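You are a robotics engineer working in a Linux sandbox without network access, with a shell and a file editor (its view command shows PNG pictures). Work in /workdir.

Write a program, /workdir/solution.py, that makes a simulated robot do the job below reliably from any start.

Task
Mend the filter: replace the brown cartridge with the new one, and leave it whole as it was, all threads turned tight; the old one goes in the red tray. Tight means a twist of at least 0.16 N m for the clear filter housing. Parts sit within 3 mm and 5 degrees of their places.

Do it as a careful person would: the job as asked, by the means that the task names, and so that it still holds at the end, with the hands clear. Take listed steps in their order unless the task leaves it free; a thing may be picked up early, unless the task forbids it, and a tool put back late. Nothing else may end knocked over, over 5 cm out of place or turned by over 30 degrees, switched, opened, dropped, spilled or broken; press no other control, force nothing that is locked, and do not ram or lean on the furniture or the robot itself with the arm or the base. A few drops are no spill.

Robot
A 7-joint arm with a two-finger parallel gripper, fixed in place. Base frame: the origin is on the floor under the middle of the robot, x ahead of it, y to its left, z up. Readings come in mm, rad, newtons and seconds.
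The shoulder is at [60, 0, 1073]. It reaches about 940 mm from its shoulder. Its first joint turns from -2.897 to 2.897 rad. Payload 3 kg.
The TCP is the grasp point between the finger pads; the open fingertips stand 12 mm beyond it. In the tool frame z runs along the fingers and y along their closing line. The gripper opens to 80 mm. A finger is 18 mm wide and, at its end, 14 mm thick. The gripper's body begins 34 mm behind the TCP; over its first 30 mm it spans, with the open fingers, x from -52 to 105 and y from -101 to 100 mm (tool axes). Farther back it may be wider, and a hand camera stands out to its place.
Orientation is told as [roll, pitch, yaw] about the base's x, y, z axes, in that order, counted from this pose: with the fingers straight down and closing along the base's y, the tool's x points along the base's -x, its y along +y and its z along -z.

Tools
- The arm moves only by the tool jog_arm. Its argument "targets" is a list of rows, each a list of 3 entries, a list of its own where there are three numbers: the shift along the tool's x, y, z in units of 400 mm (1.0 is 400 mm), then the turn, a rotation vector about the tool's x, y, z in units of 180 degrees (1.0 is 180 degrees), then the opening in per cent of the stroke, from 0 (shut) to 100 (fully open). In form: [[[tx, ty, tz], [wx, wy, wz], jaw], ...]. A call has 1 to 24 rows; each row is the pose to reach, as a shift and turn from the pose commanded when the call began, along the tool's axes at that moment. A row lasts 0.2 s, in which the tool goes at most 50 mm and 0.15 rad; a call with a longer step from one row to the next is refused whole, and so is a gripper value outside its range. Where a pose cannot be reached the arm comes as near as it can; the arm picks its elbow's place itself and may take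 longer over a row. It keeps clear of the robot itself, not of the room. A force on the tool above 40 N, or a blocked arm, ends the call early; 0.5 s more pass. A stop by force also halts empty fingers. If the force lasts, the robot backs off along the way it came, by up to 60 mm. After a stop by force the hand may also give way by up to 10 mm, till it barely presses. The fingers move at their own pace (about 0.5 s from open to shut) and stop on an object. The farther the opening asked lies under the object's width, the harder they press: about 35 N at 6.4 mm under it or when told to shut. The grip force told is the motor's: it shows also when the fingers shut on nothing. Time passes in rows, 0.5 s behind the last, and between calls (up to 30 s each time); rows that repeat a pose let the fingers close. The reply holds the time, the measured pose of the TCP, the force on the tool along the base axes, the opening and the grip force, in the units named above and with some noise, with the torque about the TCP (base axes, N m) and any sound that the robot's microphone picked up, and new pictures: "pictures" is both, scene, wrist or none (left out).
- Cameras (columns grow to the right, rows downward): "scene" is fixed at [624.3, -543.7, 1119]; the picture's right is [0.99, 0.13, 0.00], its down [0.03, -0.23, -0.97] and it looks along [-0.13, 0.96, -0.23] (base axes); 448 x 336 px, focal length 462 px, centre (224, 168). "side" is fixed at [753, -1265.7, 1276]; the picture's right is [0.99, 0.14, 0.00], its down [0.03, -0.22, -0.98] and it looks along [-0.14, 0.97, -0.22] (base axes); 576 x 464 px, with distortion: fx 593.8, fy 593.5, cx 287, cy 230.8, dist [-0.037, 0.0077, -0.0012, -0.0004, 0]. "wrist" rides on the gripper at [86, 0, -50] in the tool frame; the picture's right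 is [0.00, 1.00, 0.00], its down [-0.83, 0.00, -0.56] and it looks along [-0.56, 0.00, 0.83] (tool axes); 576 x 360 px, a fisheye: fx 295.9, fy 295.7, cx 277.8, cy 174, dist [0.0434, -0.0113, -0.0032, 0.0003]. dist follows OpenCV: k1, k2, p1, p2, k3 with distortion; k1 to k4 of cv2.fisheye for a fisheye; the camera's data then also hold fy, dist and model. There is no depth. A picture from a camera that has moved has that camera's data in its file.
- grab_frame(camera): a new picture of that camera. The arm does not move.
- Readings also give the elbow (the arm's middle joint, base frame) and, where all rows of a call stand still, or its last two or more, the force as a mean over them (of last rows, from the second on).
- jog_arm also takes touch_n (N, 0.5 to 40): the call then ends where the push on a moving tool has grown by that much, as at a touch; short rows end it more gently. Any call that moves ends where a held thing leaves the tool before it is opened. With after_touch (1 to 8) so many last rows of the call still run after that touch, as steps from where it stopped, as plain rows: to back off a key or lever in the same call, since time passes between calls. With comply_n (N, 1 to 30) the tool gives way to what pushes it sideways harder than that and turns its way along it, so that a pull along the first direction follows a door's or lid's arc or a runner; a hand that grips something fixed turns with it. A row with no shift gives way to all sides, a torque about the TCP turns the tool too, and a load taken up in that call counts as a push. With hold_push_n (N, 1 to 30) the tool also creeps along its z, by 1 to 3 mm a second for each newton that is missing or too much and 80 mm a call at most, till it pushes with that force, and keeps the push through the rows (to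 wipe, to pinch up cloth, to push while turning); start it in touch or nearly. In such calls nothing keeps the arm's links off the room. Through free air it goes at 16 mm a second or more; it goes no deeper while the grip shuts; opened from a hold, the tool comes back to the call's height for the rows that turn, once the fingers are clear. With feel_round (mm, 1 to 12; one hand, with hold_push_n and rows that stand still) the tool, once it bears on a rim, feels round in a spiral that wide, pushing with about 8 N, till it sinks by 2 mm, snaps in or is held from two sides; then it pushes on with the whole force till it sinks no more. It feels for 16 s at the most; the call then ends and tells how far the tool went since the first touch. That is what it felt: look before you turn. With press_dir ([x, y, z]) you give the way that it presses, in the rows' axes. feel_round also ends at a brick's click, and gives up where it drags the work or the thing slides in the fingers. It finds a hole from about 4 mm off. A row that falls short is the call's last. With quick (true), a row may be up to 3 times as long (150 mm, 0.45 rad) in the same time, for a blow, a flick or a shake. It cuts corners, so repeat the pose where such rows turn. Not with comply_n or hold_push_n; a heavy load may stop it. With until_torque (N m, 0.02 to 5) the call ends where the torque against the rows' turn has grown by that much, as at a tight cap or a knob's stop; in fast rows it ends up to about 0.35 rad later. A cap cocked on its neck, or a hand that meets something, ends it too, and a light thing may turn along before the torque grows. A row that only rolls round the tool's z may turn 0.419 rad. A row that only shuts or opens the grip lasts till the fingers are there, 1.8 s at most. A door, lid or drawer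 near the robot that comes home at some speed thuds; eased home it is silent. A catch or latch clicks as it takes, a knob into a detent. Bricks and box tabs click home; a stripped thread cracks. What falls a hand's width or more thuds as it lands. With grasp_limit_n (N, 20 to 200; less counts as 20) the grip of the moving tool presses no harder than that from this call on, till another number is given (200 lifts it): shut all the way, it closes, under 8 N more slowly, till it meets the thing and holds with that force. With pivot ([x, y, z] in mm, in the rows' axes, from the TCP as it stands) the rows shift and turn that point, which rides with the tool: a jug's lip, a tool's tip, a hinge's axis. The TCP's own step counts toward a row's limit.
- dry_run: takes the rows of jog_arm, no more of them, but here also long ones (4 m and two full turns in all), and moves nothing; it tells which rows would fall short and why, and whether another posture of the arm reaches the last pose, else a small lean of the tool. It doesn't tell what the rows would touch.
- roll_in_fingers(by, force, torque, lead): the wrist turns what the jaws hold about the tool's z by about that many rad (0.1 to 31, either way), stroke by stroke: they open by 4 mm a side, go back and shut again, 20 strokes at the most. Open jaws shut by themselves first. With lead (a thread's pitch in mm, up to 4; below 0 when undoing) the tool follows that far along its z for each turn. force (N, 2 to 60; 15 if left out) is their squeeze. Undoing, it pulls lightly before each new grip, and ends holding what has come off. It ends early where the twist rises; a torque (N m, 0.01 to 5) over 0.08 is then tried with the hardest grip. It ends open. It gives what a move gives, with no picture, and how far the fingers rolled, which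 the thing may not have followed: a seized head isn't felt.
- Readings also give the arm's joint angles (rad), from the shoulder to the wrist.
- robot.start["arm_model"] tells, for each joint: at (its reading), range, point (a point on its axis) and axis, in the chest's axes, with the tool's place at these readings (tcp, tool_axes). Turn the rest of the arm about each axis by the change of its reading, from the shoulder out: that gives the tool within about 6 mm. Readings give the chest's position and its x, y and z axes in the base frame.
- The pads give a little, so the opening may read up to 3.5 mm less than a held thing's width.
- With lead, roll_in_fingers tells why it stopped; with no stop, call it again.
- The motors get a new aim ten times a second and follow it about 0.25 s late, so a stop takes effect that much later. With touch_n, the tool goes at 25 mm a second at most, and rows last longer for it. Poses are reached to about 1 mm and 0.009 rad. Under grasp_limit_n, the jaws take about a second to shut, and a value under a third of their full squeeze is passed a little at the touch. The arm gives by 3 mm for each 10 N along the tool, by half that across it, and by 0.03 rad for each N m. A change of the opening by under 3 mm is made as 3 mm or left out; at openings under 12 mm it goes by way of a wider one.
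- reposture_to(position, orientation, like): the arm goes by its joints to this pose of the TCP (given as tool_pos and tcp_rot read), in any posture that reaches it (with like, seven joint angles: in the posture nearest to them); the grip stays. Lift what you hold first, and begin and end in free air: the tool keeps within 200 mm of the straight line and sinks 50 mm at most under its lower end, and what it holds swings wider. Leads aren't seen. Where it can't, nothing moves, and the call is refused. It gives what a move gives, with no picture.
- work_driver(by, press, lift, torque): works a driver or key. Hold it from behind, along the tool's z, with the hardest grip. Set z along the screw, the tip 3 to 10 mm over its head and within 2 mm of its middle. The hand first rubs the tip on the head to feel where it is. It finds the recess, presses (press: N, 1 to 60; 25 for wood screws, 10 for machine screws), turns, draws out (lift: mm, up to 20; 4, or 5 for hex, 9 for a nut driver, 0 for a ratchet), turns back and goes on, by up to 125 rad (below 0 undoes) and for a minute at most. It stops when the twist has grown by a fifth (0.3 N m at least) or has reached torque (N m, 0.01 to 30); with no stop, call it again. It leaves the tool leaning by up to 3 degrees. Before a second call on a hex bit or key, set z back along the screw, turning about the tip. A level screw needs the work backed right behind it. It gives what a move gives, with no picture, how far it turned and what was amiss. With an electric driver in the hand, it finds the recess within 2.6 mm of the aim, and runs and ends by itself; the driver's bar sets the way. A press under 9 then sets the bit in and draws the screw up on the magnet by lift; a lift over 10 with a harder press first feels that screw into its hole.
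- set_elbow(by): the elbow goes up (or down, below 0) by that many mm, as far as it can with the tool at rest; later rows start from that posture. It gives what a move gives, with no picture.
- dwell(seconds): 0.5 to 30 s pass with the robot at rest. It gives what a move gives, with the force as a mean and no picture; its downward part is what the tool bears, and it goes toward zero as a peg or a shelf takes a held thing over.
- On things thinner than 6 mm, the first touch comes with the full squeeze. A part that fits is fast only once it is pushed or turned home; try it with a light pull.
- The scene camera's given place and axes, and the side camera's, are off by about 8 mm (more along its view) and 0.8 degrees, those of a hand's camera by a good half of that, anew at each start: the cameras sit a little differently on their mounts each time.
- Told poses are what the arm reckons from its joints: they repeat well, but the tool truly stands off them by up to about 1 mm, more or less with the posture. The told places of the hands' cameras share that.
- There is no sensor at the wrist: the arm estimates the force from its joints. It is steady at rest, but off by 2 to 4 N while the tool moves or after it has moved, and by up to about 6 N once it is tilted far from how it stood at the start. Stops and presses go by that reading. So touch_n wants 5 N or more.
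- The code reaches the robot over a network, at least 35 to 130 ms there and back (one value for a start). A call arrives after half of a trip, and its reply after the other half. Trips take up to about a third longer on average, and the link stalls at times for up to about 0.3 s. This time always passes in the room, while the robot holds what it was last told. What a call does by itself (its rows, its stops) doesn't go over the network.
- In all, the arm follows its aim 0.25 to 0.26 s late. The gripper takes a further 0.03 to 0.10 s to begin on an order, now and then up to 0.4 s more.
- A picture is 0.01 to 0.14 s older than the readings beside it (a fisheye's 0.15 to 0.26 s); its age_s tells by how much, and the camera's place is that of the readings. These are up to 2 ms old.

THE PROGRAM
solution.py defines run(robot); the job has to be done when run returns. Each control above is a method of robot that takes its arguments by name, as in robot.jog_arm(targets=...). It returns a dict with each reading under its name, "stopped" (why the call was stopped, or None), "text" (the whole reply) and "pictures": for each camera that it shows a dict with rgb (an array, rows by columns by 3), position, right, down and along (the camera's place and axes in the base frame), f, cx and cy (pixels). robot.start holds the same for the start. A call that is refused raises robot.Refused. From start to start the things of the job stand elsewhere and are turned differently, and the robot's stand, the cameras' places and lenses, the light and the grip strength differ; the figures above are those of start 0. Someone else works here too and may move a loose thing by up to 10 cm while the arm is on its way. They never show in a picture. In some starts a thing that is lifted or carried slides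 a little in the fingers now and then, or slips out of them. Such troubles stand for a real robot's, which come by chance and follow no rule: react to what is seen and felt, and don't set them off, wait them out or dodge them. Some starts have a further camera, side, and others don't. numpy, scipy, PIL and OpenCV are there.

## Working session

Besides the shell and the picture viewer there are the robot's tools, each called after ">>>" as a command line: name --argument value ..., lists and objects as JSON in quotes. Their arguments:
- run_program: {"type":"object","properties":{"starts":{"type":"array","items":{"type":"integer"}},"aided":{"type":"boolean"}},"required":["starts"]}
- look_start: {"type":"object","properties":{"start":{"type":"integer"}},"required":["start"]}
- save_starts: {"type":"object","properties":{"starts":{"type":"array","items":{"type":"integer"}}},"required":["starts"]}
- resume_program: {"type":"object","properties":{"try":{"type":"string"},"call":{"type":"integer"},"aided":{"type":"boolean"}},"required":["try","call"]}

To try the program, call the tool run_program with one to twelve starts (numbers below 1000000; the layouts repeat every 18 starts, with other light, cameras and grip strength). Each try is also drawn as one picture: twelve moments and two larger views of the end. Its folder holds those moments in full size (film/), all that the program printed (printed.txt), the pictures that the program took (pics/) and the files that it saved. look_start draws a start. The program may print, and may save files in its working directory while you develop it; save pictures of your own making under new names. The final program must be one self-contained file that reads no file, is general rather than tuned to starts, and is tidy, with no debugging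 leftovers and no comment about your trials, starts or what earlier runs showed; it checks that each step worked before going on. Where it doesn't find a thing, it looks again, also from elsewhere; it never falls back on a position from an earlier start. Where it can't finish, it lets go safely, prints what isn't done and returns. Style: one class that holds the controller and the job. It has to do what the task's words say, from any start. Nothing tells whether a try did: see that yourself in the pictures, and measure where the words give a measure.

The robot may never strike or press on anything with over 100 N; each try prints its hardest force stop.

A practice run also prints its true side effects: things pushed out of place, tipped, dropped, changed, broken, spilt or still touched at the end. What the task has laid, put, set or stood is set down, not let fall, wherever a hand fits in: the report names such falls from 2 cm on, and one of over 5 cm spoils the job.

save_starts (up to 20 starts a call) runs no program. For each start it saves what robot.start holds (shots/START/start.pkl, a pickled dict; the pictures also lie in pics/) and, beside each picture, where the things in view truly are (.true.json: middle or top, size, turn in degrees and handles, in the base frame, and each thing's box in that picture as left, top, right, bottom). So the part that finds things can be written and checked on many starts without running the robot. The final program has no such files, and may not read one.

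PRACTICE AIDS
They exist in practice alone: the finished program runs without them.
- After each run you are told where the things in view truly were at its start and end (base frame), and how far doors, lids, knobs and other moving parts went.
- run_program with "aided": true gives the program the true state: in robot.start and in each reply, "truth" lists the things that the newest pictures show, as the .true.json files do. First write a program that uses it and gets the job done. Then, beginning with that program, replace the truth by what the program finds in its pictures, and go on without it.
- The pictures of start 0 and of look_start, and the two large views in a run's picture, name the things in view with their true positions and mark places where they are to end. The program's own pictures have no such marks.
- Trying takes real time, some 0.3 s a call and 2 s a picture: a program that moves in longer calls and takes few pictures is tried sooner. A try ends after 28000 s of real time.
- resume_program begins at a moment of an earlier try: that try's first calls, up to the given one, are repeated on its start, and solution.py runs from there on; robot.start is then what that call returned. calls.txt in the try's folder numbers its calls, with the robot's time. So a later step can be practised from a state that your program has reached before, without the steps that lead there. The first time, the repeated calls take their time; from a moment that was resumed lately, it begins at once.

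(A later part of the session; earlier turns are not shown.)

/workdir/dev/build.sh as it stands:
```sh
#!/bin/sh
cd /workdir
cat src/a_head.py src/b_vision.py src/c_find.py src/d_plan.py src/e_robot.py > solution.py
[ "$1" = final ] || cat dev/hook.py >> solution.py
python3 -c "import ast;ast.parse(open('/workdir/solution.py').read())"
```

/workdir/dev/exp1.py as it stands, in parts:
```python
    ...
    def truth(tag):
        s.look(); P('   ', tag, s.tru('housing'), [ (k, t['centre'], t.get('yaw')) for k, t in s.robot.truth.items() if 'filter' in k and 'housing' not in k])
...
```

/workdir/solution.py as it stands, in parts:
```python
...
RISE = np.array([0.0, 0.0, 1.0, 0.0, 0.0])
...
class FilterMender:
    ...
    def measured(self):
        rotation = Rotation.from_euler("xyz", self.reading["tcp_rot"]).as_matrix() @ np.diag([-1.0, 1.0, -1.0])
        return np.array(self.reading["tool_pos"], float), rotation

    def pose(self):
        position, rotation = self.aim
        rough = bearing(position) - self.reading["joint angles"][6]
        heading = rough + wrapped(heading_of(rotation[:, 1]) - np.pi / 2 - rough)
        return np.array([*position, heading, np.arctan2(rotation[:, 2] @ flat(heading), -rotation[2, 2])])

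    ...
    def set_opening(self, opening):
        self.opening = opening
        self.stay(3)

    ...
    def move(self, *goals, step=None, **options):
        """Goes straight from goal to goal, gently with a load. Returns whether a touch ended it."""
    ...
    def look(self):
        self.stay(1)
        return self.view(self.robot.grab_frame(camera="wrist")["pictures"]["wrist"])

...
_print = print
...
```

```bash
cd /workdir && grep -v "^  #" runs/058_start250/trace.txt | head -120
```

```text
!! FAULT ('housing off', 28)
> get_bearings cpu 1
> locate leaflet cpu 3
   note True p2 leaflet [655.03 706.14 850.56] [ 0.53 -0.85  0.  ] 0.95 
   top 898.5 seen 902.3176515786726
> locate leaflet cpu 6
   note True p5 leaflet [650.47 701.27 861.94] [ 0.54 -0.84  0.  ] 1.00 true [647.0, 698.0, 863.0] tilt 0 yaw -57.0
> locate tray cpu 7
   note True p5 tray [650.89 262.03 767.51] [0.71 0.71 0.  ] 1.00 true [651.0, 262.0, 753.0] tilt 0 yaw -45.0
> locate new cartridge cpu 8
   note True p5 new cartridge [366.51 437.84 789.07] [0. 0. 1.] 0.59 true [366.0, 436.0, 789.0] tilt 0 yaw -103.0
   mount [-5.84  2.56 -9.41] [ 0.18  0.35 -0.41] foot [506.35 400.72 737.5 ] true [506.0, 400.0, 830.0] tilt 0 yaw -45.0
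> tell_ends new cartridge cpu 13
   note True p6 new cartridge [366.57 437.56 788.99] [0. 0. 1.] 0.74 true [366.0, 436.0, 789.0] tilt 0 yaw -103.0
   ends new cartridge [366.57 437.56 788.99] [0. 0. 1.] 0.74 true [366.0, 436.0, 789.0] tilt 0 yaw -103.0
> take_housing_off cpu 13
> approach housing cpu 15
   note True p7 housing [506.45 400.45 829.04] [0. 0. 1.] 0.89 true [506.0, 400.0, 830.0] tilt 0 yaw -45.0
   note True p8 housing [506.59 400.77 828.81] [0. 0. 1.] 0.91 true [506.0, 400.0, 830.0] tilt 0 yaw -45.0
> carry cpu 16
!! DROP housing [-35.09  64.84  73.08]
!! Setback: the housing slipped out of the fingers.
> review cpu 16
   note True p11 foot [506.07 400.96 764.53] [0. 0. 1.] 0.97 true [517.0, 394.0, 771.0] tilt 0 yaw -45.0
   note True p11 tray [650.88 262.46 767.56] [0.71 0.71 0.  ] 0.97 true [650.0, 262.0, 753.0] tilt 0 yaw -45.0
> locate housing cpu 16
   note True p11 housing [414.52 545.84 766.33] [-0.55  0.83 -0.04] 0.88 true [414.0, 544.0, 767.0] tilt 90 yaw 35.0
   note True p11 new cartridge [366.86 438.19 788.84] [0. 0. 1.] 0.55 true [365.0, 436.0, 789.0] tilt 0 yaw -103.0
   note True p11 brown cartridge [506.73 400.87 822.72] [0. 0. 1.] 0.86 true [505.0, 400.0, 823.0] tilt 0 yaw -45.0
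> tell_ends housing cpu 24
   note True p12 housing [415.8  540.34 769.1 ] [-0.55  0.83 -0.04] 0.92 true [414.0, 544.0, 767.0] tilt 90 yaw 35.0
   ends housing [415.8  540.34 769.1 ] [-0.55  0.83 -0.04] 0.92 true [414.0, 544.0, 767.0] tilt 90 yaw 35.0
> bin_old cpu 24
> approach brown cartridge cpu 25
   note True p13 brown cartridge [504.61 398.79 822.65] [0. 0. 1.] 1.00 true [505.0, 400.0, 823.0] tilt 0 yaw -45.0
   note True p14 brown cartridge [506.29 400.46 822.69] [0. 0. 1.] 1.00 true [505.0, 400.0, 823.0] tilt 0 yaw -45.0
> carry tray cpu 25
   held p15 brown cartridge [-0.22 -0.   83.11] [-0.  0. -1.] -> [-0.22 -0.   83.11] [-0.  0. -1.] [650.6  262.05 844.9 ] true [650.0, 261.0, 841.0] tilt 0 yaw -49.0
   note True p15 tray [650.22 261.07 767.56] [0.71 0.71 0.  ] 1.00 true [650.0, 262.0, 753.0] tilt 0 yaw -45.0
   lowered 5.0
   note True p16 brown cartridge [663.59 287.26 793.86] [0. 0. 1.] 0.51 true [641.0, 270.0, 848.0] tilt 0 yaw -49.0
> fit_part new cartridge cpu 25
> approach new cartridge cpu 25
!! Setback: stopped in row 17: the force on the tool passed its limit at 48 N (the readings are from after the stop); the commanded pose is now the measured one.
> review cpu 25
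   note True p19 foot [505.92 400.65 764.52] [0. 0. 1.] 0.73 true [517.0, 394.0, 771.0] tilt 0 yaw -45.0
   note True p19 tray [650.95 262.05 767.6 ] [0.71 0.71 0.  ] 0.97 true [650.0, 262.0, 753.0] tilt 0 yaw -45.0
   note True p19 housing [415.8  546.03 766.18] [-0.58  0.81 -0.01] 0.57 true [414.0, 544.0, 767.0] tilt 90 yaw 35.0
   note True p19 new cartridge [366.3  437.97 788.63] [0. 0. 1.] 0.56 true [365.0, 436.0, 789.0] tilt 0 yaw -103.0
   note False p19 brown cartridge [667.13 290.6  794.09] [0. 0. 1.] 0.04 true [326.0, 453.0, 1097.0] tilt 4 yaw -70.0
> locate brown cartridge cpu 27
   note False p19 brown cartridge [452.65 572.06 788.9 ] [0. 0. 1.] 0.45 true [326.0, 453.0, 1097.0] tilt 4 yaw -70.0
> locate brown cartridge cpu 29
   note False p22 brown cartridge [377.1  631.56 758.8 ] [-0.51  0.86  0.06] 0.45 true [212.0, 593.0, 1040.0] tilt 4 yaw -70.0
> locate brown cartridge cpu 31
   note True p25 brown cartridge [632.46 326.05 793.14] [0. 0. 1.] 0.52 true [523.0, 282.0, 1040.0] tilt 4 yaw -70.0
> fit_part new cartridge cpu 33
> approach new cartridge cpu 33
!! Setback: stopped in row 18: the force on the tool passed its limit at 142 N (the readings are from after the stop); the commanded pose is now the measured one.
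> review cpu 33
   note True p28 foot [506.26 400.59 764.48] [0. 0. 1.] 0.82 true [517.0, 394.0, 771.0] tilt 0 yaw -45.0
   note True p28 tray [650.83 262.42 767.58] [0.7  0.71 0.  ] 0.97 true [650.0, 262.0, 753.0] tilt 0 yaw -45.0
   note True p28 housing [414.68 545.45 766.35] [-0.55  0.83 -0.04] 0.86 true [414.0, 544.0, 767.0] tilt 90 yaw 35.0
   note True p28 new cartridge [366.26 437.95 788.42] [0. 0. 1.] 0.57 true [365.0, 436.0, 789.0] tilt 0 yaw -103.0
   note False p28 brown cartridge [633.42 324.21 793.3 ] [0. 0. 1.] 0.11 true [1372.0, -1003.0, 20.0] tilt 90 yaw 135.0
> locate brown cartridge cpu 34
   note False p28 brown cartridge [643.53 591.32 780.97] [0. 0. 1.] 0.33 true [1372.0, -1003.0, 20.0] tilt 90 yaw 135.0
> locate brown cartridge cpu 35
   note True p31 brown cartridge [728.14  24.14 774.47] [ 0.62  0.78 -0.08] 0.53 true [1372.0, -1003.0, 20.0] tilt 90 yaw 135.0
> bin_old cpu 36
> approach brown cartridge cpu 36
   note False p32 brown cartridge [737.33   2.58 769.83] [ 0.64  0.77 -0.09] 0.24 true [1372.0, -1003.0, 20.0] tilt 90 yaw 135.0
!! Setback: the brown cartridge is not where it was.
> review cpu 36
   note True p35 foot [505.87 400.89 764.45] [0. 0. 1.] 0.79 true [517.0, 394.0, 771.0] tilt 0 yaw -45.0
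   note True p35 tray [650.81 262.34 767.61] [0.71 0.71 0.  ] 0.98 true [650.0, 262.0, 753.0] tilt 0 yaw -45.0
   note True p35 housing [414.59 546.14 765.52] [-0.55  0.83 -0.05] 0.87 true [414.0, 544.0, 767.0] tilt 90 yaw 35.0
   note True p35 new cartridge [366.09 438.38 788.53] [0. 0. 1.] 0.58 true [365.0, 436.0, 789.0] tilt 0 yaw -103.0
   note False p35 brown cartridge [741.63   4.21 769.58] [ 0.81  0.56 -0.16] 0.31 true [1372.0, -1003.0, 20.0] tilt 90 yaw 135.0
> locate brown cartridge cpu 37
   note False p35 brown cartridge [642.88 591.94 780.98] [0. 0. 1.] 0.34 true [1372.0, -1003.0, 20.0] tilt 90 yaw 135.0
> locate brown cartridge cpu 38
   note True p38 brown cartridge [727.57  23.12 767.82] [0.49 0.86 0.16] 0.60 true [1372.0, -1003.0, 20.0] tilt 90 yaw 135.0
> bin_old cpu 40
> approach brown cartridge cpu 40
   note False p39 brown cartridge [730.59  17.77 766.34] [0.47 0.86 0.17] 0.08 true [1372.0, -1003.0, 20.0] tilt 90 yaw 135.0
!! Setback: the brown cartridge is not where it was.
> review cpu 40
   note True p42 foot [505.84 400.75 764.52] [0. 0. 1.] 0.81 true [517.0, 394.0, 771.0] tilt 0 yaw -45.0
   note True p42 tray [650.77 262.28 767.57] [0.71 0.71 0.  ] 0.97 true [650.0, 262.0, 753.0] tilt 0 yaw -45.0
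   note True p42 housing [414.55 545.5  766.71] [-0.55  0.83 -0.04] 0.86 true [414.0, 544.0, 767.0] tilt 90 yaw 35.0
   note True p42 new cartridge [366.79 438.7  788.38] [0. 0. 1.] 0.57 true [365.0, 436.0, 789.0] tilt 0 yaw -103.0
   note False p42 brown cartridge [740.3   10.65 772.4 ] [0.45 0.85 0.28] 0.41 true [1372.0, -1003.0, 20.0] tilt 90 yaw 135.0
> locate brown cartridge cpu 41
   note False p42 brown cartridge [643.17 591.62 780.8 ] [0. 0. 1.] 0.33 true [1372.0, -1003.0, 20.0] tilt 90 yaw 135.0
> locate brown cartridge cpu 42
   note True p45 brown cartridge [731.68  21.08 765.92] [0.6  0.8  0.06] 0.59 true [1372.0, -1003.0, 20.0] tilt 90 yaw 135.0
> bin_old cpu 43
> approach brown cartridge cpu 43
   note False p46 brown cartridge [746.96   9.84 765.46] [0.6  0.79 0.13] 0.19 true [1372.0, -1003.0, 20.0] tilt 90 yaw 135.0
!! Setback: the brown cartridge is not where it was.
> review cpu 44
   note True p49 foot [506.04 400.78 764.48] [0. 0. 1.] 0.81 true [517.0, 394.0, 771.0] tilt 0 yaw -45.0
   note True p49 tray [650.73 262.41 767.56] [0.7  0.71 0.  ] 0.96 true [650.0, 262.0, 753.0] tilt 0 yaw -45.0
   note True p49 housing [414.48 545.33 766.69] [-0.55  0.83 -0.04] 0.86 true [414.0, 544.0, 767.0] tilt 90 yaw 35.0
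   note True p49 new cartridge [366.07 437.85 788.3 ] [0. 0. 1.] 0.62 true [365.0, 436.0, 789.0] tilt 0 yaw -103.0
   note False p49 brown cartridge [741.07   7.49 772.39] [0.51 0.84 0.18] 0.39 true [1372.0, -1003.0, 20.0] tilt 90 yaw 135.0
> locate brown cartridge cpu 45
   note False p49 brown cartridge [643.14 591.65 781.04] [0. 0. 1.] 0.33 true [1372.0, -1003.0, 20.0] tilt 90 yaw 135.0
> locate brown cartridge cpu 46
   note True p52 brown cartridge [733.52  19.35 771.77] [ 0.48  0.88 -0.04] 0.53 true [1372.0, -1003.0, 20.0] tilt 90 yaw 135.0
> bin_old cpu 47
> approach brown cartridge cpu 47
   note False p53 brown cartridge [748.18   1.86 768.26] [0.68 0.73 0.06] 0.35 true [1372.0, -1003.0, 20.0] tilt 90 yaw 135.0
!! Setback: the brown cartridge is not where it was.
> review cpu 47
   note True p56 foot [505.81 400.54 764.35] [0. 0. 1.] 0.79 true [517.0, 394.0, 771.0] tilt 0 yaw -45.0
   note True p56 tray [650.73 262.   767.62] [0.71 0.71 0.  ] 0.98 true [650.0, 262.0, 753.0] tilt 0 yaw -45.0
   note True p56 housing [414.52 545.83 765.45] [-0.55  0.83 -0.05] 0.86 true [414.0, 544.0, 767.0] tilt 90 yaw 35.0
   note True p56 new cartridge [366.04 438.08 788.3 ] [0. 0. 1.] 0.59 true [365.0, 436.0, 789.0] tilt 0 yaw -103.0
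```

View /workdir/runs/058_start250/film.png

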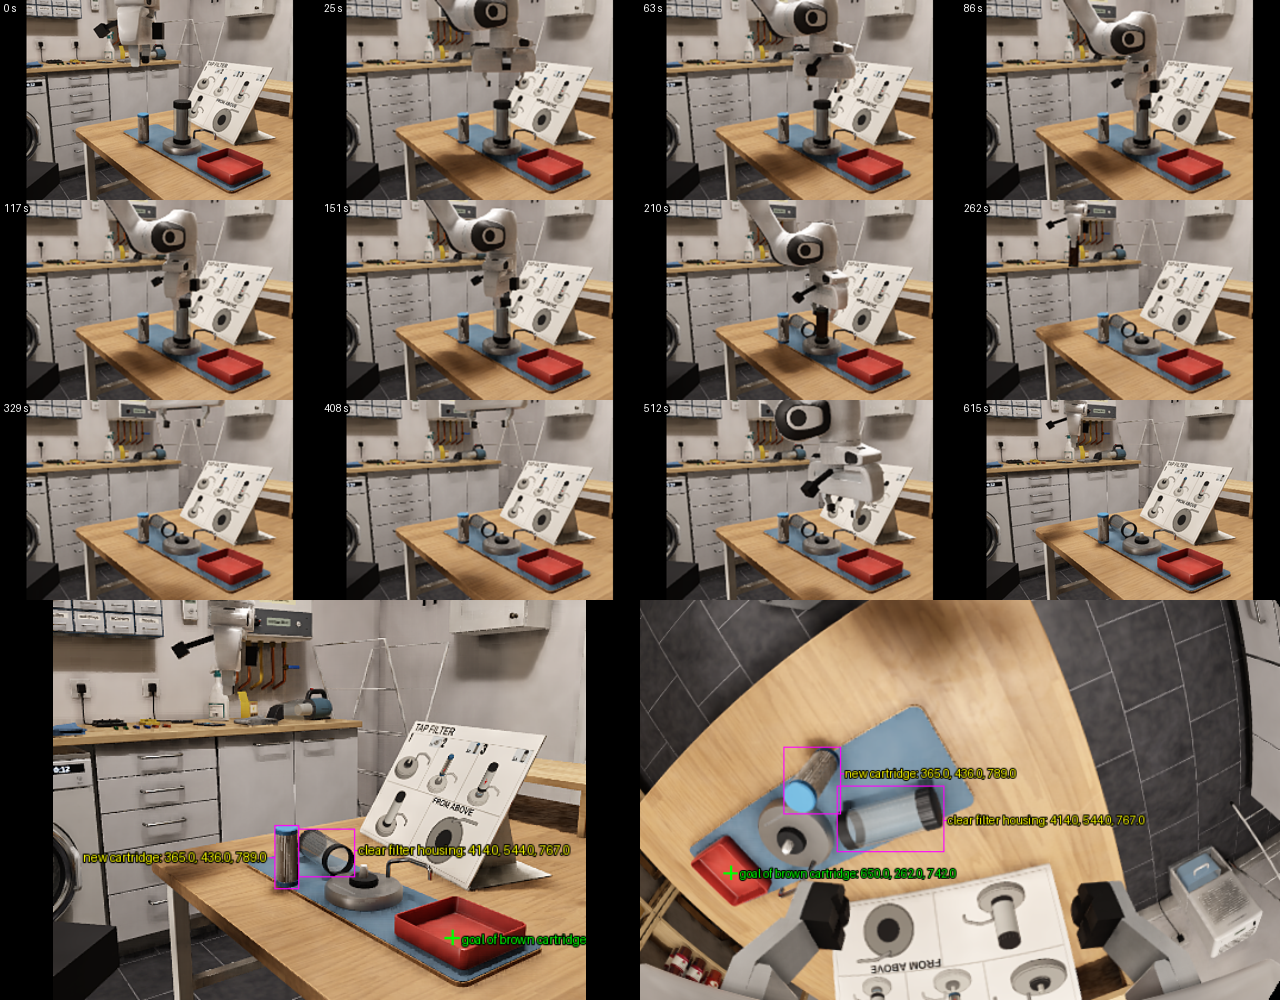

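```bash
cd /workdir && cat dev/hook.py; cat dev/show.py; cat dev/res.sh dev/resume.py
```

```text
# ======== dev logging
import pickle, time, traceback
np.set_printoptions(precision=2, suppress=True, linewidth=200)
LOG = []
LINES = []
def P(*a):
    LINES.append(' '.join(str(x) for x in a))
class Spy:
    def __init__(s, robot):
        s.r = robot; s.start = robot.start; s.Refused = robot.Refused; s.n = 0; s.last = robot.start; s.truth = {}
    def __getattr__(s, k):
        f = getattr(s.r, k)
        def g(**kw):
            r = f(**kw); s.n += 1
            for t in r.get('truth', []):
                if 'centre' in t: s.truth[t['name']] = t
            if k == 'grab_frame':
                LOG.append(dict(pictures=r['pictures'], truth=r.get('truth', []), n=s.n, arm={q: s.last[q] for q in ('tool_pos', 'tcp_rot', 'grip_width')}, cast=s.m.cast, mount=s.m.mount.copy(), edges=s.m.edges, held=s.m.held and (s.m.held.name, s.m.held.base, s.m.held.axis), things={q: (i.base.copy(), i.axis.copy()) for q, i in s.m.things.items()}))
                P('  #%d pic %d' % (s.n, len(LOG) - 1))
            elif k == 'dry_run':
                P('  #%d dry' % s.n, {q: v for q, v in r.items() if q != 'truth'})
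            else:
                s.last = r
                o = {q: v for q, v in kw.items() if q != 'targets'}
                P('  #%d t%.1f n%d' % (s.n, r['clock'], len(kw.get('targets', []))), o or '', r['tool_pos'], r['tcp_rot'], 'F', r['contact_force'], 'Tz', r['ft_torque'][2], 'w', r['grip_width'], 'q', np.array(r['joint angles']), 'elb', np.round(r['elbow']), (r['stopped'] or '')[:(200 if 'feel_round' in kw else 60)], r.get('heard') or '')
            return r
        return g
def desc(i):
    return '%s %s %s %.2f' % (i.name, middle_of(i), i.axis, i.score) if i else 'None'
_track = track
def track(item, *a, **k):
    r = _track(item, *a, **k); track.last = r; return r
class Dev(FilterMender):
    def tru(s, name):
        for k, t in s.robot.truth.items():
            if name.split()[0] in k and 'centre' in t: return 'true %s tilt %s yaw %s' % (t['centre'], t.get('tilt'), t.get('yaw'))
        return ''
    def note(s, item, views, least):
        ok = super().note(item, views, least)
        P('   note', ok, 'p%d' % (len(LOG) - 1), desc(s.things.get(item.name) if ok else item), s.tru(item.name)); return ok
    def measure_held(s, view):
        b = s.held; super().measure_held(view)
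        P('   held', 'p%d' % (len(LOG) - 1), b.name, b.base, b.axis, '->', s.held.base, s.held.axis, middle_of(in_room(s.held, *s.measured())), s.tru(b.name))
    def feel_top(s, item):
        h = super().feel_top(item); P('   top', h, 'seen', item.base[2] + 161); return h
    def lower(s, goal):
        h = super().lower(goal); P('   lowered %.1f' % h); return h
def _trace(k):
    def g(s, *a, **kw):
        P('>', k, *[round(x, 2) if isinstance(x, float) else x for x in a if isinstance(x, (str, float))], 'cpu %.0f' % time.process_time())
        r = getattr(FilterMender, k)(s, *a, **kw)
        if k == 'get_bearings': P('   mount', s.mount[:3], np.degrees(s.mount[3:]), 'foot', s.things['foot'].base, s.tru('housing'))
        if k == 'tell_ends': P('   ends', desc(s.things[a[0]]), s.tru(a[0]))
        return r
    setattr(Dev, k, g)
for _k in ('get_bearings', 'stand_up', 'take_housing_off', 'bin_old', 'fit_part', 'screw_housing_on', 'review', 'approach', 'carry', 'tell_ends', 'free_hand', 'locate', 'shove', 'make_room'):
    _trace(_k)
_print = print
def print(*a):
    P('!!', *a); _print(*a)
def run(robot):
    spy = Spy(robot); m = Dev(spy); spy.m = m
    try:
        m.mend()
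    except Exception:
        P(traceback.format_exc()); _print(traceback.format_exc()[-700:])
    open('trace.txt', 'w').write('\n'.join(LINES) + '\n')
    pickle.dump(LOG, open('log.pkl', 'wb'))
    _print('END t=%.0f calls=%d pics=%d cpu=%.0f' % (spy.last['clock'], spy.n, len(LOG), time.process_time()))
from lib import *
run=sys.argv[1]; L=load(run); ims=[]
for k in sys.argv[2:]:
    l=L[int(k)]; v=mkview(l,l['cast'],l['mount'])
    items=[thing(n,*p) for n,p in l['things'].items() if n not in('mat','leaflet') and not(l['held'] and l['held'][0]==n)]
    if l['held']:
        a=l['arm']; R=Rotation.from_euler('xyz',a['tcp_rot']).as_matrix()@DOWN
        items.append(thing(l['held'][0],a['tool_pos']+R@l['held'][1],R@l['held'][2]))
    im=draw(v,items,1.5,mask=False); cv2.putText(im,'p'+k,(5,25),0,0.8,(0,255,255),2); ims.append(im)
while len(ims)%2: ims.append(0*ims[0])
cv2.imwrite('/workdir/dev/m.png',np.vstack([np.hstack(ims[i:i+2]) for i in range(0,len(ims),2)]))
#!/bin/sh
cd /workdir; dev/build.sh; cat dev/resume.py >> solution.py; echo "RUN, CALL = '$1', $2" >> solution.py


# ======== dev: take up the beliefs of an earlier run
class Resumed(Dev):
    def __init__(s, robot):
        super().__init__(robot)
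        L = pickle.load(open('/workdir/runs/%s/log.pkl' % RUN, 'rb')); l = ([q for q in L if q['n'] > CALL] or L[-1:])[0]
        s.things = {n: thing(n, *p) for n, p in l['things'].items()}; s.edges = l['edges']; s.cast = l['cast']; s.mount = l['mount']
        vs = []
        for q in L[:6]:
            v = view_of(q['pictures']['wrist'], s.cast, s.mount); a = q['arm']
            mask_hand(v, np.array(a['tool_pos']), Rotation.from_euler('xyz', a['tcp_rot']).as_matrix() @ np.diag([-1., 1, -1]), a['grip_width']); vs.append(v)
        s.spout = spout_of(vs, s.things['foot']); s.calibrated = s.unsure = True; s.setbacks = 1
        s.engaged = THREAD if HOUSING in s.things and s.seated(HOUSING) else 0.0
Dev = Resumed
```

```bash
cd /workdir && awk '/> bin_old/{f=1} f{print} /142 N/{c++; if(c==2) exit}' runs/058_start250/trace.txt | cut -c1-260 | head -90
```

```text
> bin_old cpu 24
> approach brown cartridge cpu 25
  #93 t203.0 n13  [506.6, 400.9, 908.7] [0.001, -0.002, 0.733] F [0.1, 0.9, -1.7] Tz 0.25 w 64.0 q [ 0.97  0.37 -0.25  2.02  0.13  0.76 -0.09] elb [ 184.  145. 1338.]  
  #94 t203.9 n1  [506.7, 400.8, 908.7] [0.001, -0.002, 0.733] F [0.1, 0.8, -1.7] Tz 0.25 w 64.0 q [ 0.97  0.37 -0.25  2.02  0.13  0.76 -0.09] elb [ 184.  145. 1338.]  
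  #95 pic 13
   note True p13 brown cartridge [504.61 398.79 822.65] [0. 0. 1.] 1.00 true [505.0, 400.0, 823.0] tilt 0 yaw -45.0
  #96 t205.1 n2  [505.1, 398.5, 894.7] [0.001, -0.002, 0.733] F [-0.3, 1.3, -0.6] Tz 0.13 w 64.0 q [ 0.96  0.39 -0.24  2.04  0.14  0.72 -0.1 ] elb [ 187.  148. 1335.]  
  #97 t207.7 n10 {'touch_n': 9} [504.5, 399.0, 854.0] [0.001, -0.002, 0.733] F [0.2, 2.5, -0.1] Tz 0.2 w 64.0 q [ 0.95  0.47 -0.22  2.04  0.16  0.64 -0.11] elb [ 200.  164. 1318.]  
  #98 t208.5 n1  [504.5, 399.0, 854.2] [0.001, -0.002, 0.733] F [0.3, 2.5, -0.1] Tz 0.2 w 64.0 q [ 0.95  0.47 -0.22  2.04  0.16  0.64 -0.11] elb [ 200.  164. 1319.]  
  #99 pic 14
   note True p14 brown cartridge [506.29 400.46 822.69] [0. 0. 1.] 1.00 true [505.0, 400.0, 823.0] tilt 0 yaw -45.0
  #100 t209.8 n2 {'touch_n': 9} [506.1, 400.2, 854.2] [0.001, -0.002, 0.733] F [-0.6, 1.6, -0.3] Tz 0.27 w 64.0 q [ 0.95  0.47 -0.22  2.03  0.16  0.65 -0.11] elb [ 201.  165. 1317.]  
  #101 t211.2 n3  [506.0, 400.2, 854.3] [0.0, -0.002, 0.733] F [-0.7, 1.6, -0.3] Tz 0.28 w 38.9 q [ 0.95  0.47 -0.22  2.03  0.16  0.65 -0.11] elb [ 201.  165. 1317.]  
> carry tray cpu 25
  #102 t216.2 n22  [582.4, 326.8, 877.8] [0.0, -0.004, 0.7] F [0.6, 1.9, -1.8] Tz 0.02 w 38.9 q [ 0.83  0.47 -0.28  1.97  0.19  0.72 -0.27] elb [ 222.  143. 1318.]  
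  #103 t219.3 n12  [650.4, 261.6, 876.5] [0.002, -0.004, 0.667] F [-0.3, 1.2, -0.6] Tz 0.11 w 38.9 q [ 0.68  0.56 -0.29  1.84  0.22  0.78 -0.39] elb [ 256.  129. 1300.]  
  #104 t220.1 n1  [650.3, 261.7, 876.5] [0.003, -0.004, 0.667] F [-0.5, 1.2, -0.6] Tz 0.11 w 38.9 q [ 0.68  0.56 -0.29  1.84  0.22  0.78 -0.39] elb [ 256.  129. 1300.]  
  #105 pic 15
   held p15 brown cartridge [-0.22 -0.   83.11] [-0.  0. -1.] -> [-0.22 -0.   83.11] [-0.  0. -1.] [650.6  262.05 844.9 ] true [650.0, 261.0, 841.0] tilt 0 yaw -49.0
   note True p15 tray [650.22 261.07 767.56] [0.71 0.71 0.  ] 1.00 true [650.0, 262.0, 753.0] tilt 0 yaw -45.0
  #106 t221.5 n2  [649.4, 261.4, 876.7] [-0.005, 0.002, 0.667] F [-1.1, 3.3, -2.1] Tz 0.08 w 38.9 q [ 0.69  0.55 -0.29  1.84  0.21  0.78 -0.38] elb [ 255.  130. 1300.]  
  #107 t224.7 n13 {'touch_n': 7} [649.6, 261.0, 832.9] [-0.004, 0.002, 0.665] F [-0.6, 0.2, -2.2] Tz 0.25 w 38.9 q [ 0.69  0.64 -0.29  1.83  0.26  0.71 -0.41] elb [ 269.  141. 1280.]  
  #108 t226.5 n22 {'touch_n': 6} [650.0, 260.8, 829.6] [0.0, 0.004, 0.665] F [-1.6, -0.3, 0.0] Tz 0.08 w 38.9 q [ 0.68  0.64 -0.28  1.83  0.26  0.7  -0.41] elb [ 271.  142. 1278.] stopped in row 6: the force on the tool changed by as much a 
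   lowered 5.0
  #109 t227.9 n3  [650.0, 260.8, 829.7] [-0.002, 0.002, 0.665] F [-1.2, 0.0, -0.6] Tz 0.07 w 63.9 q [ 0.68  0.64 -0.28  1.83  0.26  0.7  -0.41] elb [ 271.  142. 1278.]  
  #110 t229.4 n4  [649.4, 260.7, 884.0] [-0.002, 0.004, 0.665] F [0.5, 2.2, -0.9] Tz 0.03 w 63.9 q [ 0.7   0.54 -0.3   1.84  0.22  0.8  -0.38] elb [ 253.  129. 1303.]  
  #111 t230.2 n1  [649.5, 260.7, 883.8] [0.0, 0.004, 0.665] F [0.5, 2.2, -1.0] Tz 0.03 w 63.9 q [ 0.7   0.54 -0.3   1.84  0.22  0.8  -0.38] elb [ 253.  129. 1303.]  
  #112 pic 16
   note True p16 brown cartridge [663.59 287.26 793.86] [0. 0. 1.] 0.51 true [641.0, 270.0, 848.0] tilt 0 yaw -49.0
> fit_part new cartridge cpu 25
> approach new cartridge cpu 25
  #113 t234.4 n17  [365.3, 443.7, 927.9] [0.023, -0.003, 0.962] F [-0.7, -0.8, 3.8] Tz 0.0 w 63.9 q [ 1.05  0.17 -0.09  2.25  0.06  0.71 -0.04] elb [ 134.  114. 1370.] stopped in row 17: the force on the tool passed its limit at 
!! Setback: stopped in row 17: the force on the tool passed its limit at 48 N (the readings are from after the stop); the commanded pose is now the measured one.
> review cpu 25
  #114 t236.0 n3  [365.1, 443.8, 928.2] [0.021, -0.001, 0.962] F [0.9, 0.6, -0.3] Tz -0.03 w 79.9 q [ 1.05  0.17 -0.09  2.25  0.05  0.72 -0.04] elb [ 133.  114. 1370.]  
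  #115 t237.0 n2  [365.3, 442.9, 950.3] [-0.007, -0.005, 0.962] F [1.9, 1.9, -0.6] Tz 0.1 w 79.9 q [ 1.06  0.13 -0.09  2.24  0.01  0.76  0.  ] elb [ 127.  103. 1376.]  
  #116 t240.9 n16  [497.6, 272.5, 1131.7] [-0.005, 0.064, 1.281] F [2.0, 2.6, -3.4] Tz -0.04 w 79.9 q [ 0.78 -0.11 -0.2   2.03 -0.07  1.27 -0.68] elb [ 104.   20. 1396.]  
  #117 t241.7 n1  [497.6, 272.6, 1131.6] [-0.005, 0.064, 1.281] F [2.1, 2.5, -3.4] Tz -0.03 w 79.9 q [ 0.78 -0.11 -0.2   2.03 -0.07  1.27 -0.68] elb [ 104.   20. 1396.]  
  #118 pic 17
  #119 t244.2 n9  [409.7, 346.3, 1132.1] [-0.005, 0.07, 0.785] F [-0.3, 1.4, -1.5] Tz 0.04 w 79.9 q [ 0.83 -0.16 -0.05  2.08 -0.01  1.29  0.01] elb [  83.   19. 1398.]  
  #120 t245.1 n1  [409.8, 346.2, 1132.0] [-0.005, 0.07, 0.785] F [-0.3, 1.4, -1.5] Tz 0.03 w 79.9 q [ 0.83 -0.16 -0.05  2.08 -0.01  1.29  0.  ] elb [  83.   19. 1398.]  
  #121 pic 18
  #122 t247.6 n9  [335.7, 434.4, 1133.1] [0.002, 0.068, 0.288] F [-0.6, -0.6, -3.2] Tz -0.02 w 79.9 q [ 0.88 -0.11  0.1   2.02  0.06  1.28  0.68] elb [  83.   42. 1396.]  
  #123 t248.4 n1  [335.7, 434.4, 1133.0] [0.002, 0.068, 0.29] F [-0.6, -0.6, -3.2] Tz -0.02 w 79.9 q [ 0.88 -0.11  0.1   2.02  0.06  1.28  0.68] elb [  83.   42. 1396.]  
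  #124 pic 19
   note True p19 foot [505.92 400.65 764.52] [0. 0. 1.] 0.73 true [517.0, 394.0, 771.0] tilt 0 yaw -45.0
   note True p19 tray [650.95 262.05 767.6 ] [0.71 0.71 0.  ] 0.97 true [650.0, 262.0, 753.0] tilt 0 yaw -45.0
   note True p19 housing [415.8  546.03 766.18] [-0.58  0.81 -0.01] 0.57 true [414.0, 544.0, 767.0] tilt 90 yaw 35.0
   note True p19 new cartridge [366.3  437.97 788.63] [0. 0. 1.] 0.56 true [365.0, 436.0, 789.0] tilt 0 yaw -103.0
   note False p19 brown cartridge [667.13 290.6  794.09] [0. 0. 1.] 0.04 true [326.0, 453.0, 1097.0] tilt 4 yaw -70.0
> locate brown cartridge cpu 27
   note False p19 brown cartridge [452.65 572.06 788.9 ] [0. 0. 1.] 0.45 true [326.0, 453.0, 1097.0] tilt 4 yaw -70.0
  #125 t254.8 n13  [368.9, 426.5, 1076.6] [0.005, 0.068, 1.286] F [-0.6, -0.1, -2.0] Tz 0.0 w 79.9 q [ 0.86 -0.03  0.09  2.08 -0.02  1.16 -0.33] elb [ 102.   60. 1391.]  
  #126 t255.7 n1  [368.9, 426.5, 1076.7] [0.005, 0.068, 1.284] F [-0.6, -0.2, -2.0] Tz 0.0 w 79.9 q [ 0.86 -0.03  0.09  2.08 -0.02  1.16 -0.33] elb [ 102.   60. 1391.]  
  #127 pic 20
  #128 t258.2 n9  [290.4, 495.6, 1075.8] [0.0, 0.075, 0.789] F [0.9, 1.1, -2.6] Tz 0.1 w 79.9 q [0.94 0.03 0.19 2.   0.02 1.18 0.33] elb [ 101.   83. 1386.]  
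  #129 t259.0 n1  [290.3, 495.6, 1075.6] [0.0, 0.075, 0.791] F [0.8, 1.0, -2.6] Tz 0.1 w 79.9 q [0.94 0.03 0.19 2.   0.02 1.18 0.33] elb [ 101.   83. 1386.]  
  #130 pic 21
  #131 t261.6 n9  [221.5, 575.1, 1076.4] [0.0, 0.07, 0.286] F [-0.7, 0.2, -3.8] Tz 0.19 w 79.9 q [1.18 0.17 0.11 1.83 0.04 1.18 0.98] elb [ 103.  127. 1371.]  
  #132 t262.4 n1  [221.5, 575.0, 1076.5] [0.0, 0.07, 0.286] F [-0.7, 0.3, -3.8] Tz 0.19 w 79.9 q [1.18 0.17 0.11 1.83 0.04 1.18 0.98] elb [ 103.  126. 1371.]  
  #133 pic 22
> locate brown cartridge cpu 29
   note False p22 brown cartridge [377.1  631.56 758.8 ] [-0.51  0.86  0.06] 0.45 true [212.0, 593.0, 1040.0] tilt 4 yaw -70.0
  #134 t269.5 n22  [680.6, 114.7, 1076.5] [-0.002, 0.065, 1.286] F [0.0, 1.6, -1.1] Tz 0.1 w 79.9 q [ 0.49  0.28 -0.33  1.7   0.03  1.21 -1.13] elb [ 215.   53. 1355.]  
  #135 t270.3 n1  [680.2, 114.9, 1075.5] [0.004, 0.07, 1.286] F [-0.4, 1.5, -1.7] Tz 0.06 w 79.9 q [ 0.49  0.28 -0.33  1.69  0.03  1.21 -1.12] elb [ 216.   54. 1355.]  
  #136 t271.1 n1  [680.2, 115.0, 1075.8] [0.004, 0.07, 1.285] F [-0.2, 1.6, -1.7] Tz 0.06 w 79.9 q [ 0.49  0.28 -0.33  1.69  0.03  1.21 -1.12] elb [ 216.   53. 1355.]  
  #137 pic 23
  #138 t273.7 n9  [601.1, 184.8, 1075.8] [-0.003, 0.071, 0.782] F [0.8, 0.1, -2.0] Tz 0.07 w 79.9 q [ 0.63  0.11 -0.3   1.91 -0.    1.19 -0.45] elb [ 165.   46. 1379.]  
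  #139 t274.5 n1  [601.2, 184.6, 1075.7] [-0.003, 0.071, 0.782] F [0.8, 0.1, -2.1] Tz 0.07 w 79.9 q [ 0.63  0.11 -0.3   1.91 -0.    1.19 -0.45] elb [ 166.   46. 1379.]  
  #140 pic 24
  #141 t277.1 n9  [532.7, 263.8, 1076.6] [0.0, 0.066, 0.291] F [-0.1, 0.1, -1.1] Tz 0.11 w 79.9 q [ 0.72  0.01 -0.22  2.02  0.02  1.17  0.21] elb [ 135.   43. 1388.]  
  #142 t277.9 n1  [532.8, 263.6, 1076.5] [0.0, 0.066, 0.291] F [-0.1, 0.1, -1.0] Tz 0.11 w 79.9 q [ 0.72  0.01 -0.22  2.02  0.02  1.17  0.2 ] elb [ 136.   43. 1388.]  
  #143 pic 25
> locate brown cartridge cpu 31
   note True p25 brown cartridge [632.46 326.05 793.14] [0. 0. 1.] 0.52 true [523.0, 282.0, 1040.0] tilt 4 yaw -70.0
> fit_part new cartridge cpu 33
> approach new cartridge cpu 33
  #144 t284.2 n18  [371.1, 447.5, 908.8] [0.014, -0.004, 0.96] F [5.3, 3.1, -0.6] Tz 0.25 w 63.9 q [ 0.96  0.21 -0.    2.25  0.02  0.67 -0.02] elb [ 145.  122. 1364.] stopped in row 18: the force on the tool passed its limit at 
!! Setback: stopped in row 18: the force on the tool passed its limit at 142 N (the readings are from after the stop); the commanded pose is now the measured one.
> review cpu 33
  #145 t285.6 n3  [369.8, 444.9, 908.8] [0.012, -0.009, 0.96] F [0.0, 1.5, 1.4] Tz 0.03 w 79.9 q [ 0.96  0.22 -0.    2.25  0.02  0.67 -0.02] elb [ 145.  122. 1364.]  
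  #146 t286.9 n3  [370.0, 444.5, 952.3] [0.0, -0.009, 0.96] F [0.8, 0.7, -1.4] Tz 0.2 w 79.9 q [ 0.96  0.13 -0.    2.23  0.    0.77  0.  ] elb [ 131.  102. 1375.]  
  #147 t290.5 n15  [475.9, 293.1, 1132.8] [-0.002, 0.065, 1.284] F [1.0, 1.3, -0.3] Tz 0.08 w 79.9 q [ 0.73 -0.13 -0.1   2.05 -0.06  1.27 -0.63] elb [  96.   22. 1397.]  thud, thud
  #148 t291.3 n1  [475.9, 293.1, 1132.7] [-0.002, 0.065, 1.284] F [0.9, 1.2, -0.4] Tz 0.08 w 79.9 q [ 0.73 -0.13 -0.1   2.05 -0.06  1.27 -0.63] elb [  96.   22. 1397.]  
  #149 pic 26
  #150 t293.9 n9  [388.3, 367.8, 1131.9] [-0.004, 0.072, 0.787] F [1.2, 1.0, -2.0] Tz 0.02 w 79.9 q [ 0.78 -0.16  0.05  2.08  0.01  1.29  0.05] elb [  79.   25. 1398.]  
  #151 t294.7 n1  [388.5, 367.6, 1131.9] [-0.004, 0.072, 0.787] F [1.2, 1.1, -2.1] Tz 0.02 w 79.9 q [ 0.78 -0.16  0.05  2.08  0.01  1.29  0.04] elb [  79.   25. 1398.]  
  #152 pic 27
  #153 t297.2 n9  [315.5, 456.1, 1132.7] [0.0, 0.068, 0.283] F [1.3, 0.9, 1.2] Tz 0.29 w 79.9 q [ 0.84 -0.09  0.2   2.    0.07  1.28  0.73] elb [  83.   50. 1395.]  
  #154 t298.1 n1  [315.6, 456.0, 1132.8] [0.002, 0.068, 0.283] F [1.2, 1.1, 1.4] Tz 0.28 w 79.9 q [ 0.84 -0.09  0.2   2.    0.07  1.28  0.73] elb [  83.   50. 1395.]  
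```

```bash
cd /workdir/dev && python3 show.py 058_start250 14 15 16 17 19 25 && ls ../runs/058_start250/film
```

```text
00_0s.png
01_25s.png
02_63s.png
03_86s.png
04_117s.png
05_151s.png
06_210s.png
07_262s.png
08_329s.png
09_408s.png
10_512s.png
11_615s.png
```

View /workdir/dev/m.png

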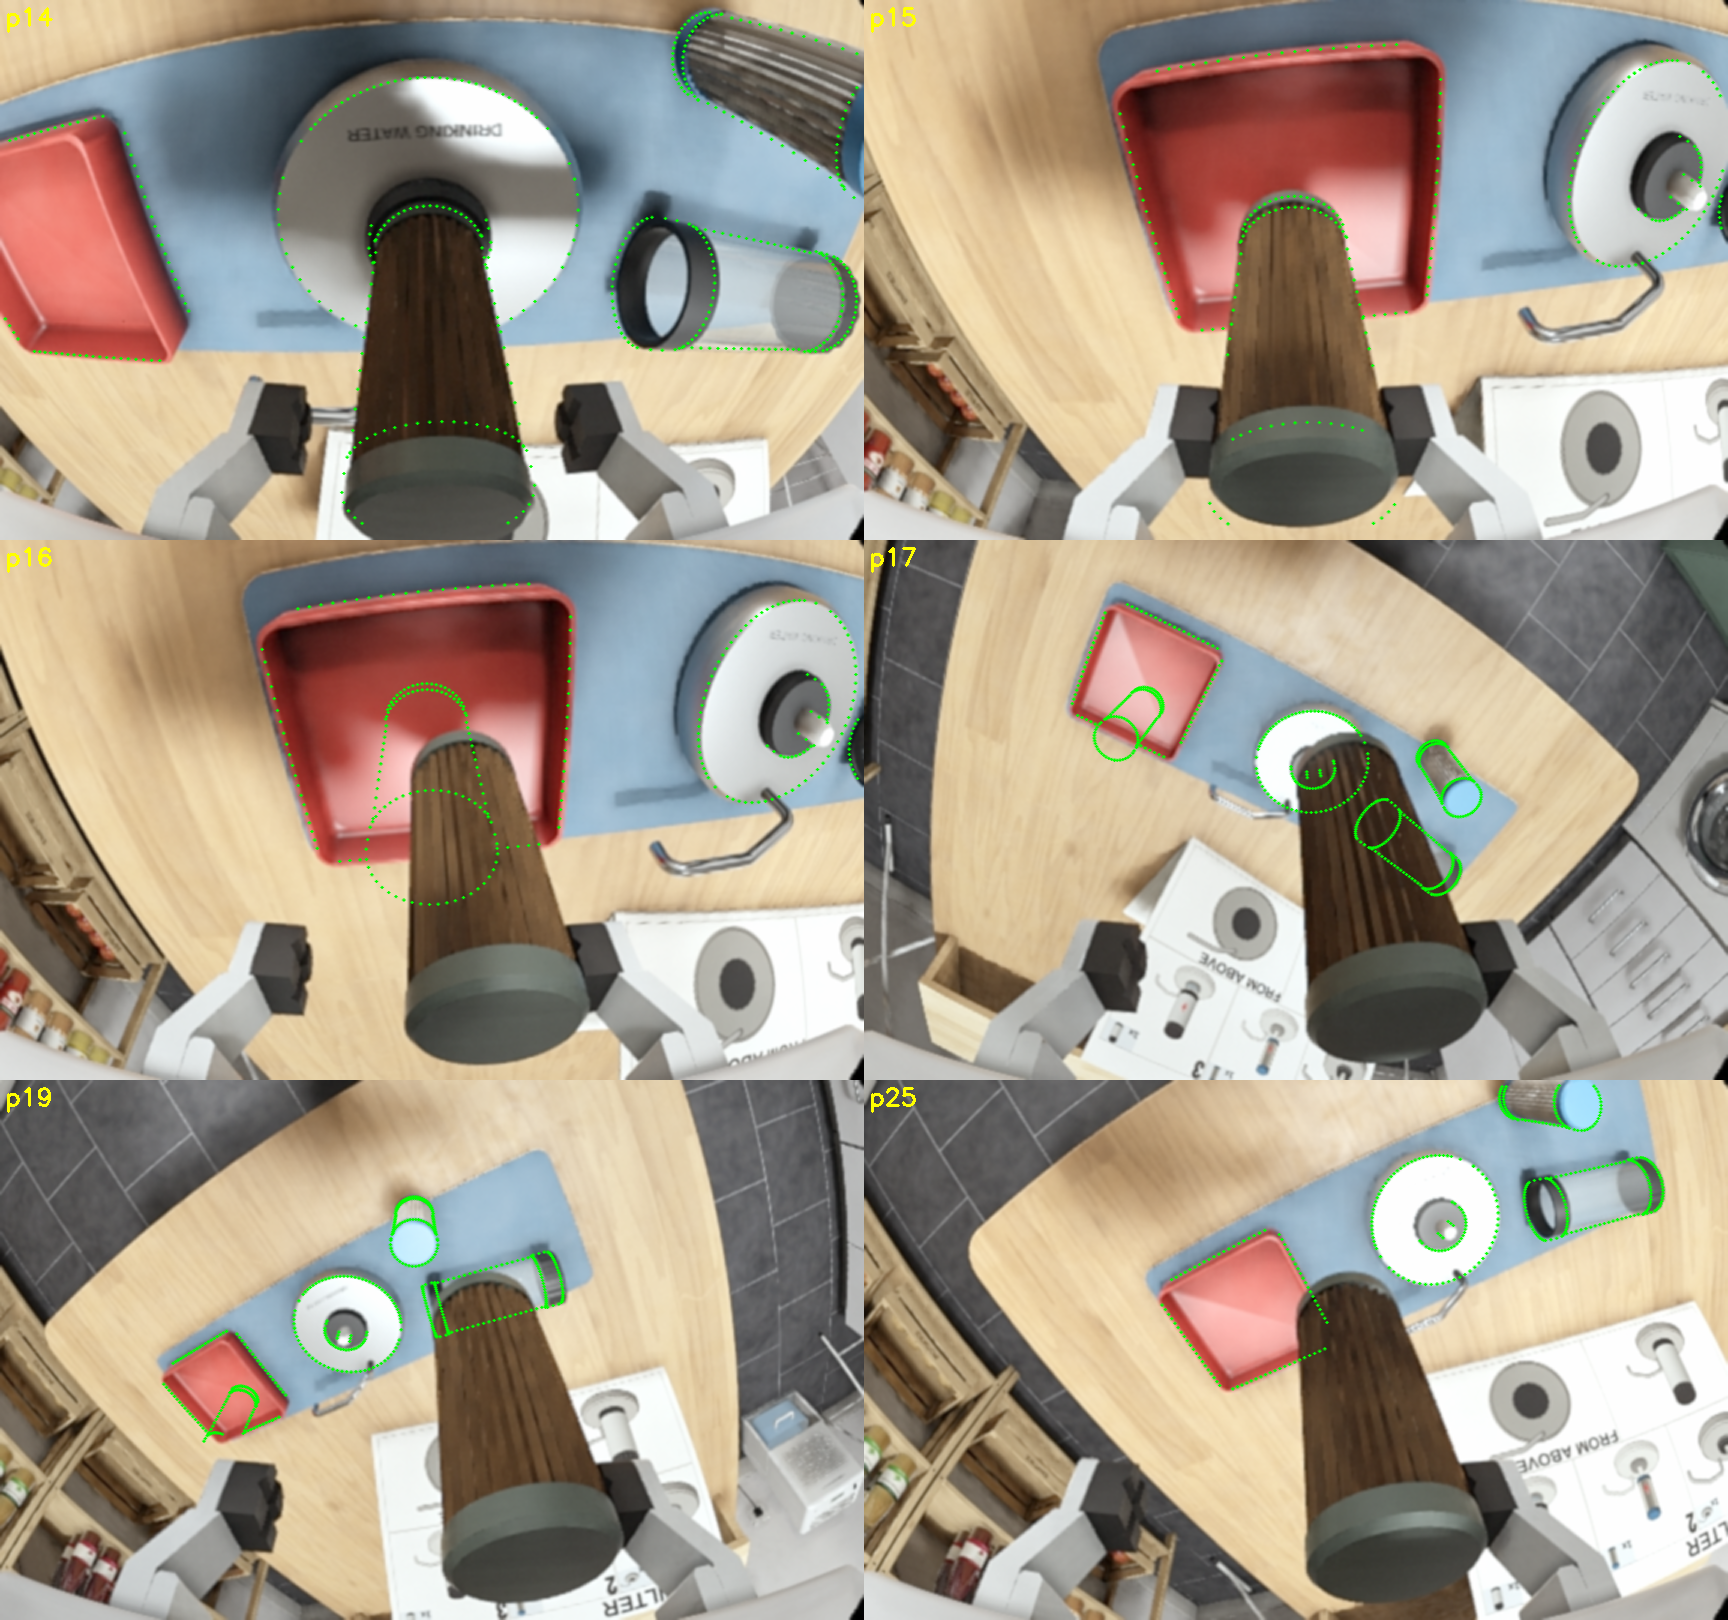

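```bash
cd /workdir && sed -n 104,114p runs/058_start250/calls.txt | cut -c1-200; cat dev/exp_head.py; cat > dev/stick.py <<'EOF'


# ======== dev: what frees a clinging part
class Stick(Resumed):
    def where(s, tag):
        s.look(); t = [v for k, v in s.robot.truth.items() if 'brown' in k][0]
        p, R = s.measured()
        _print(tag, 'tcp', p, 'w', s.reading['grip_width'], 'F', s.reading['contact_force'], 'cart in tool', (np.array(t['centre']) - p) @ R, 'z', t['centre'][2], 'tilt', t.get('tilt'), 'yaw', t.get('yaw'))
    def mend(s):
        s.opening = s.reading['grip_width'] if s.reading['grip_width'] > 45 else 0.0
        s.where('start')
        EXP(s)
Dev = Stick
EOF
dev/res.sh 058_start250 110; cat dev/stick.py >> solution.py; cat >> solution.py <<'EOF'
def EXP(s):
    for k in range(3):
        s.move(s.pose() - 70 * RISE, step=2.5, touch_n=6); s.where('down')
        s.set_opening(0.0); s.where('shut')
        s.set_opening(64.0); s.where('open')
        s.move(s.pose() + 55 * RISE, step=25); s.where('up')
        t = [v for k, v in s.robot.truth.items() if 'brown' in k][0]
        if t['centre'][2] < 800: break
EOF
```

```text
104 220.1 s jog_arm
105 220.2 s grab_frame
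106 221.5 s jog_arm
107 224.7 s jog_arm
108 226.5 s jog_arm
109 227.9 s jog_arm
110 229.4 s jog_arm
111 230.2 s jog_arm
112 230.3 s grab_frame
113 234.4 s jog_arm
114 236.0 s jog_arm

def run(robot):
    m = FilterMender(robot); m.opening = 0.0
    m.things['foot'] = thing('foot', np.array([470.4, 434.0, 738.3]))
    def rep(tag, pic=True):
        r = m.reading; t = ''
        if pic:
            tr = robot.grab_frame(camera='scene')['truth']
            t = [(x['name'][-7:], x['centre'], x.get('yaw'), x.get('tilt')) for x in tr if 'centre' in x and ('foot' in x['name'] or 'housing' in x['name'])]
        _print(tag, r['tool_pos'], r['tcp_rot'], r['contact_force'], r['ft_torque'][2], r['grip_width'], (r['stopped'] or '')[:18], t, r['text'][-90:] if 'hear' in r['text'] else '')
    def raw(dz, ang=0., n=3, **o):
        f = np.linspace(0, 1, n + 1)[1:]
        m.reading = robot.jog_arm(targets=[[[0, 0, -dz * k / 400], [0, 0, ang * k / np.pi], 0] for k in f], **o)
    rep('start')
```

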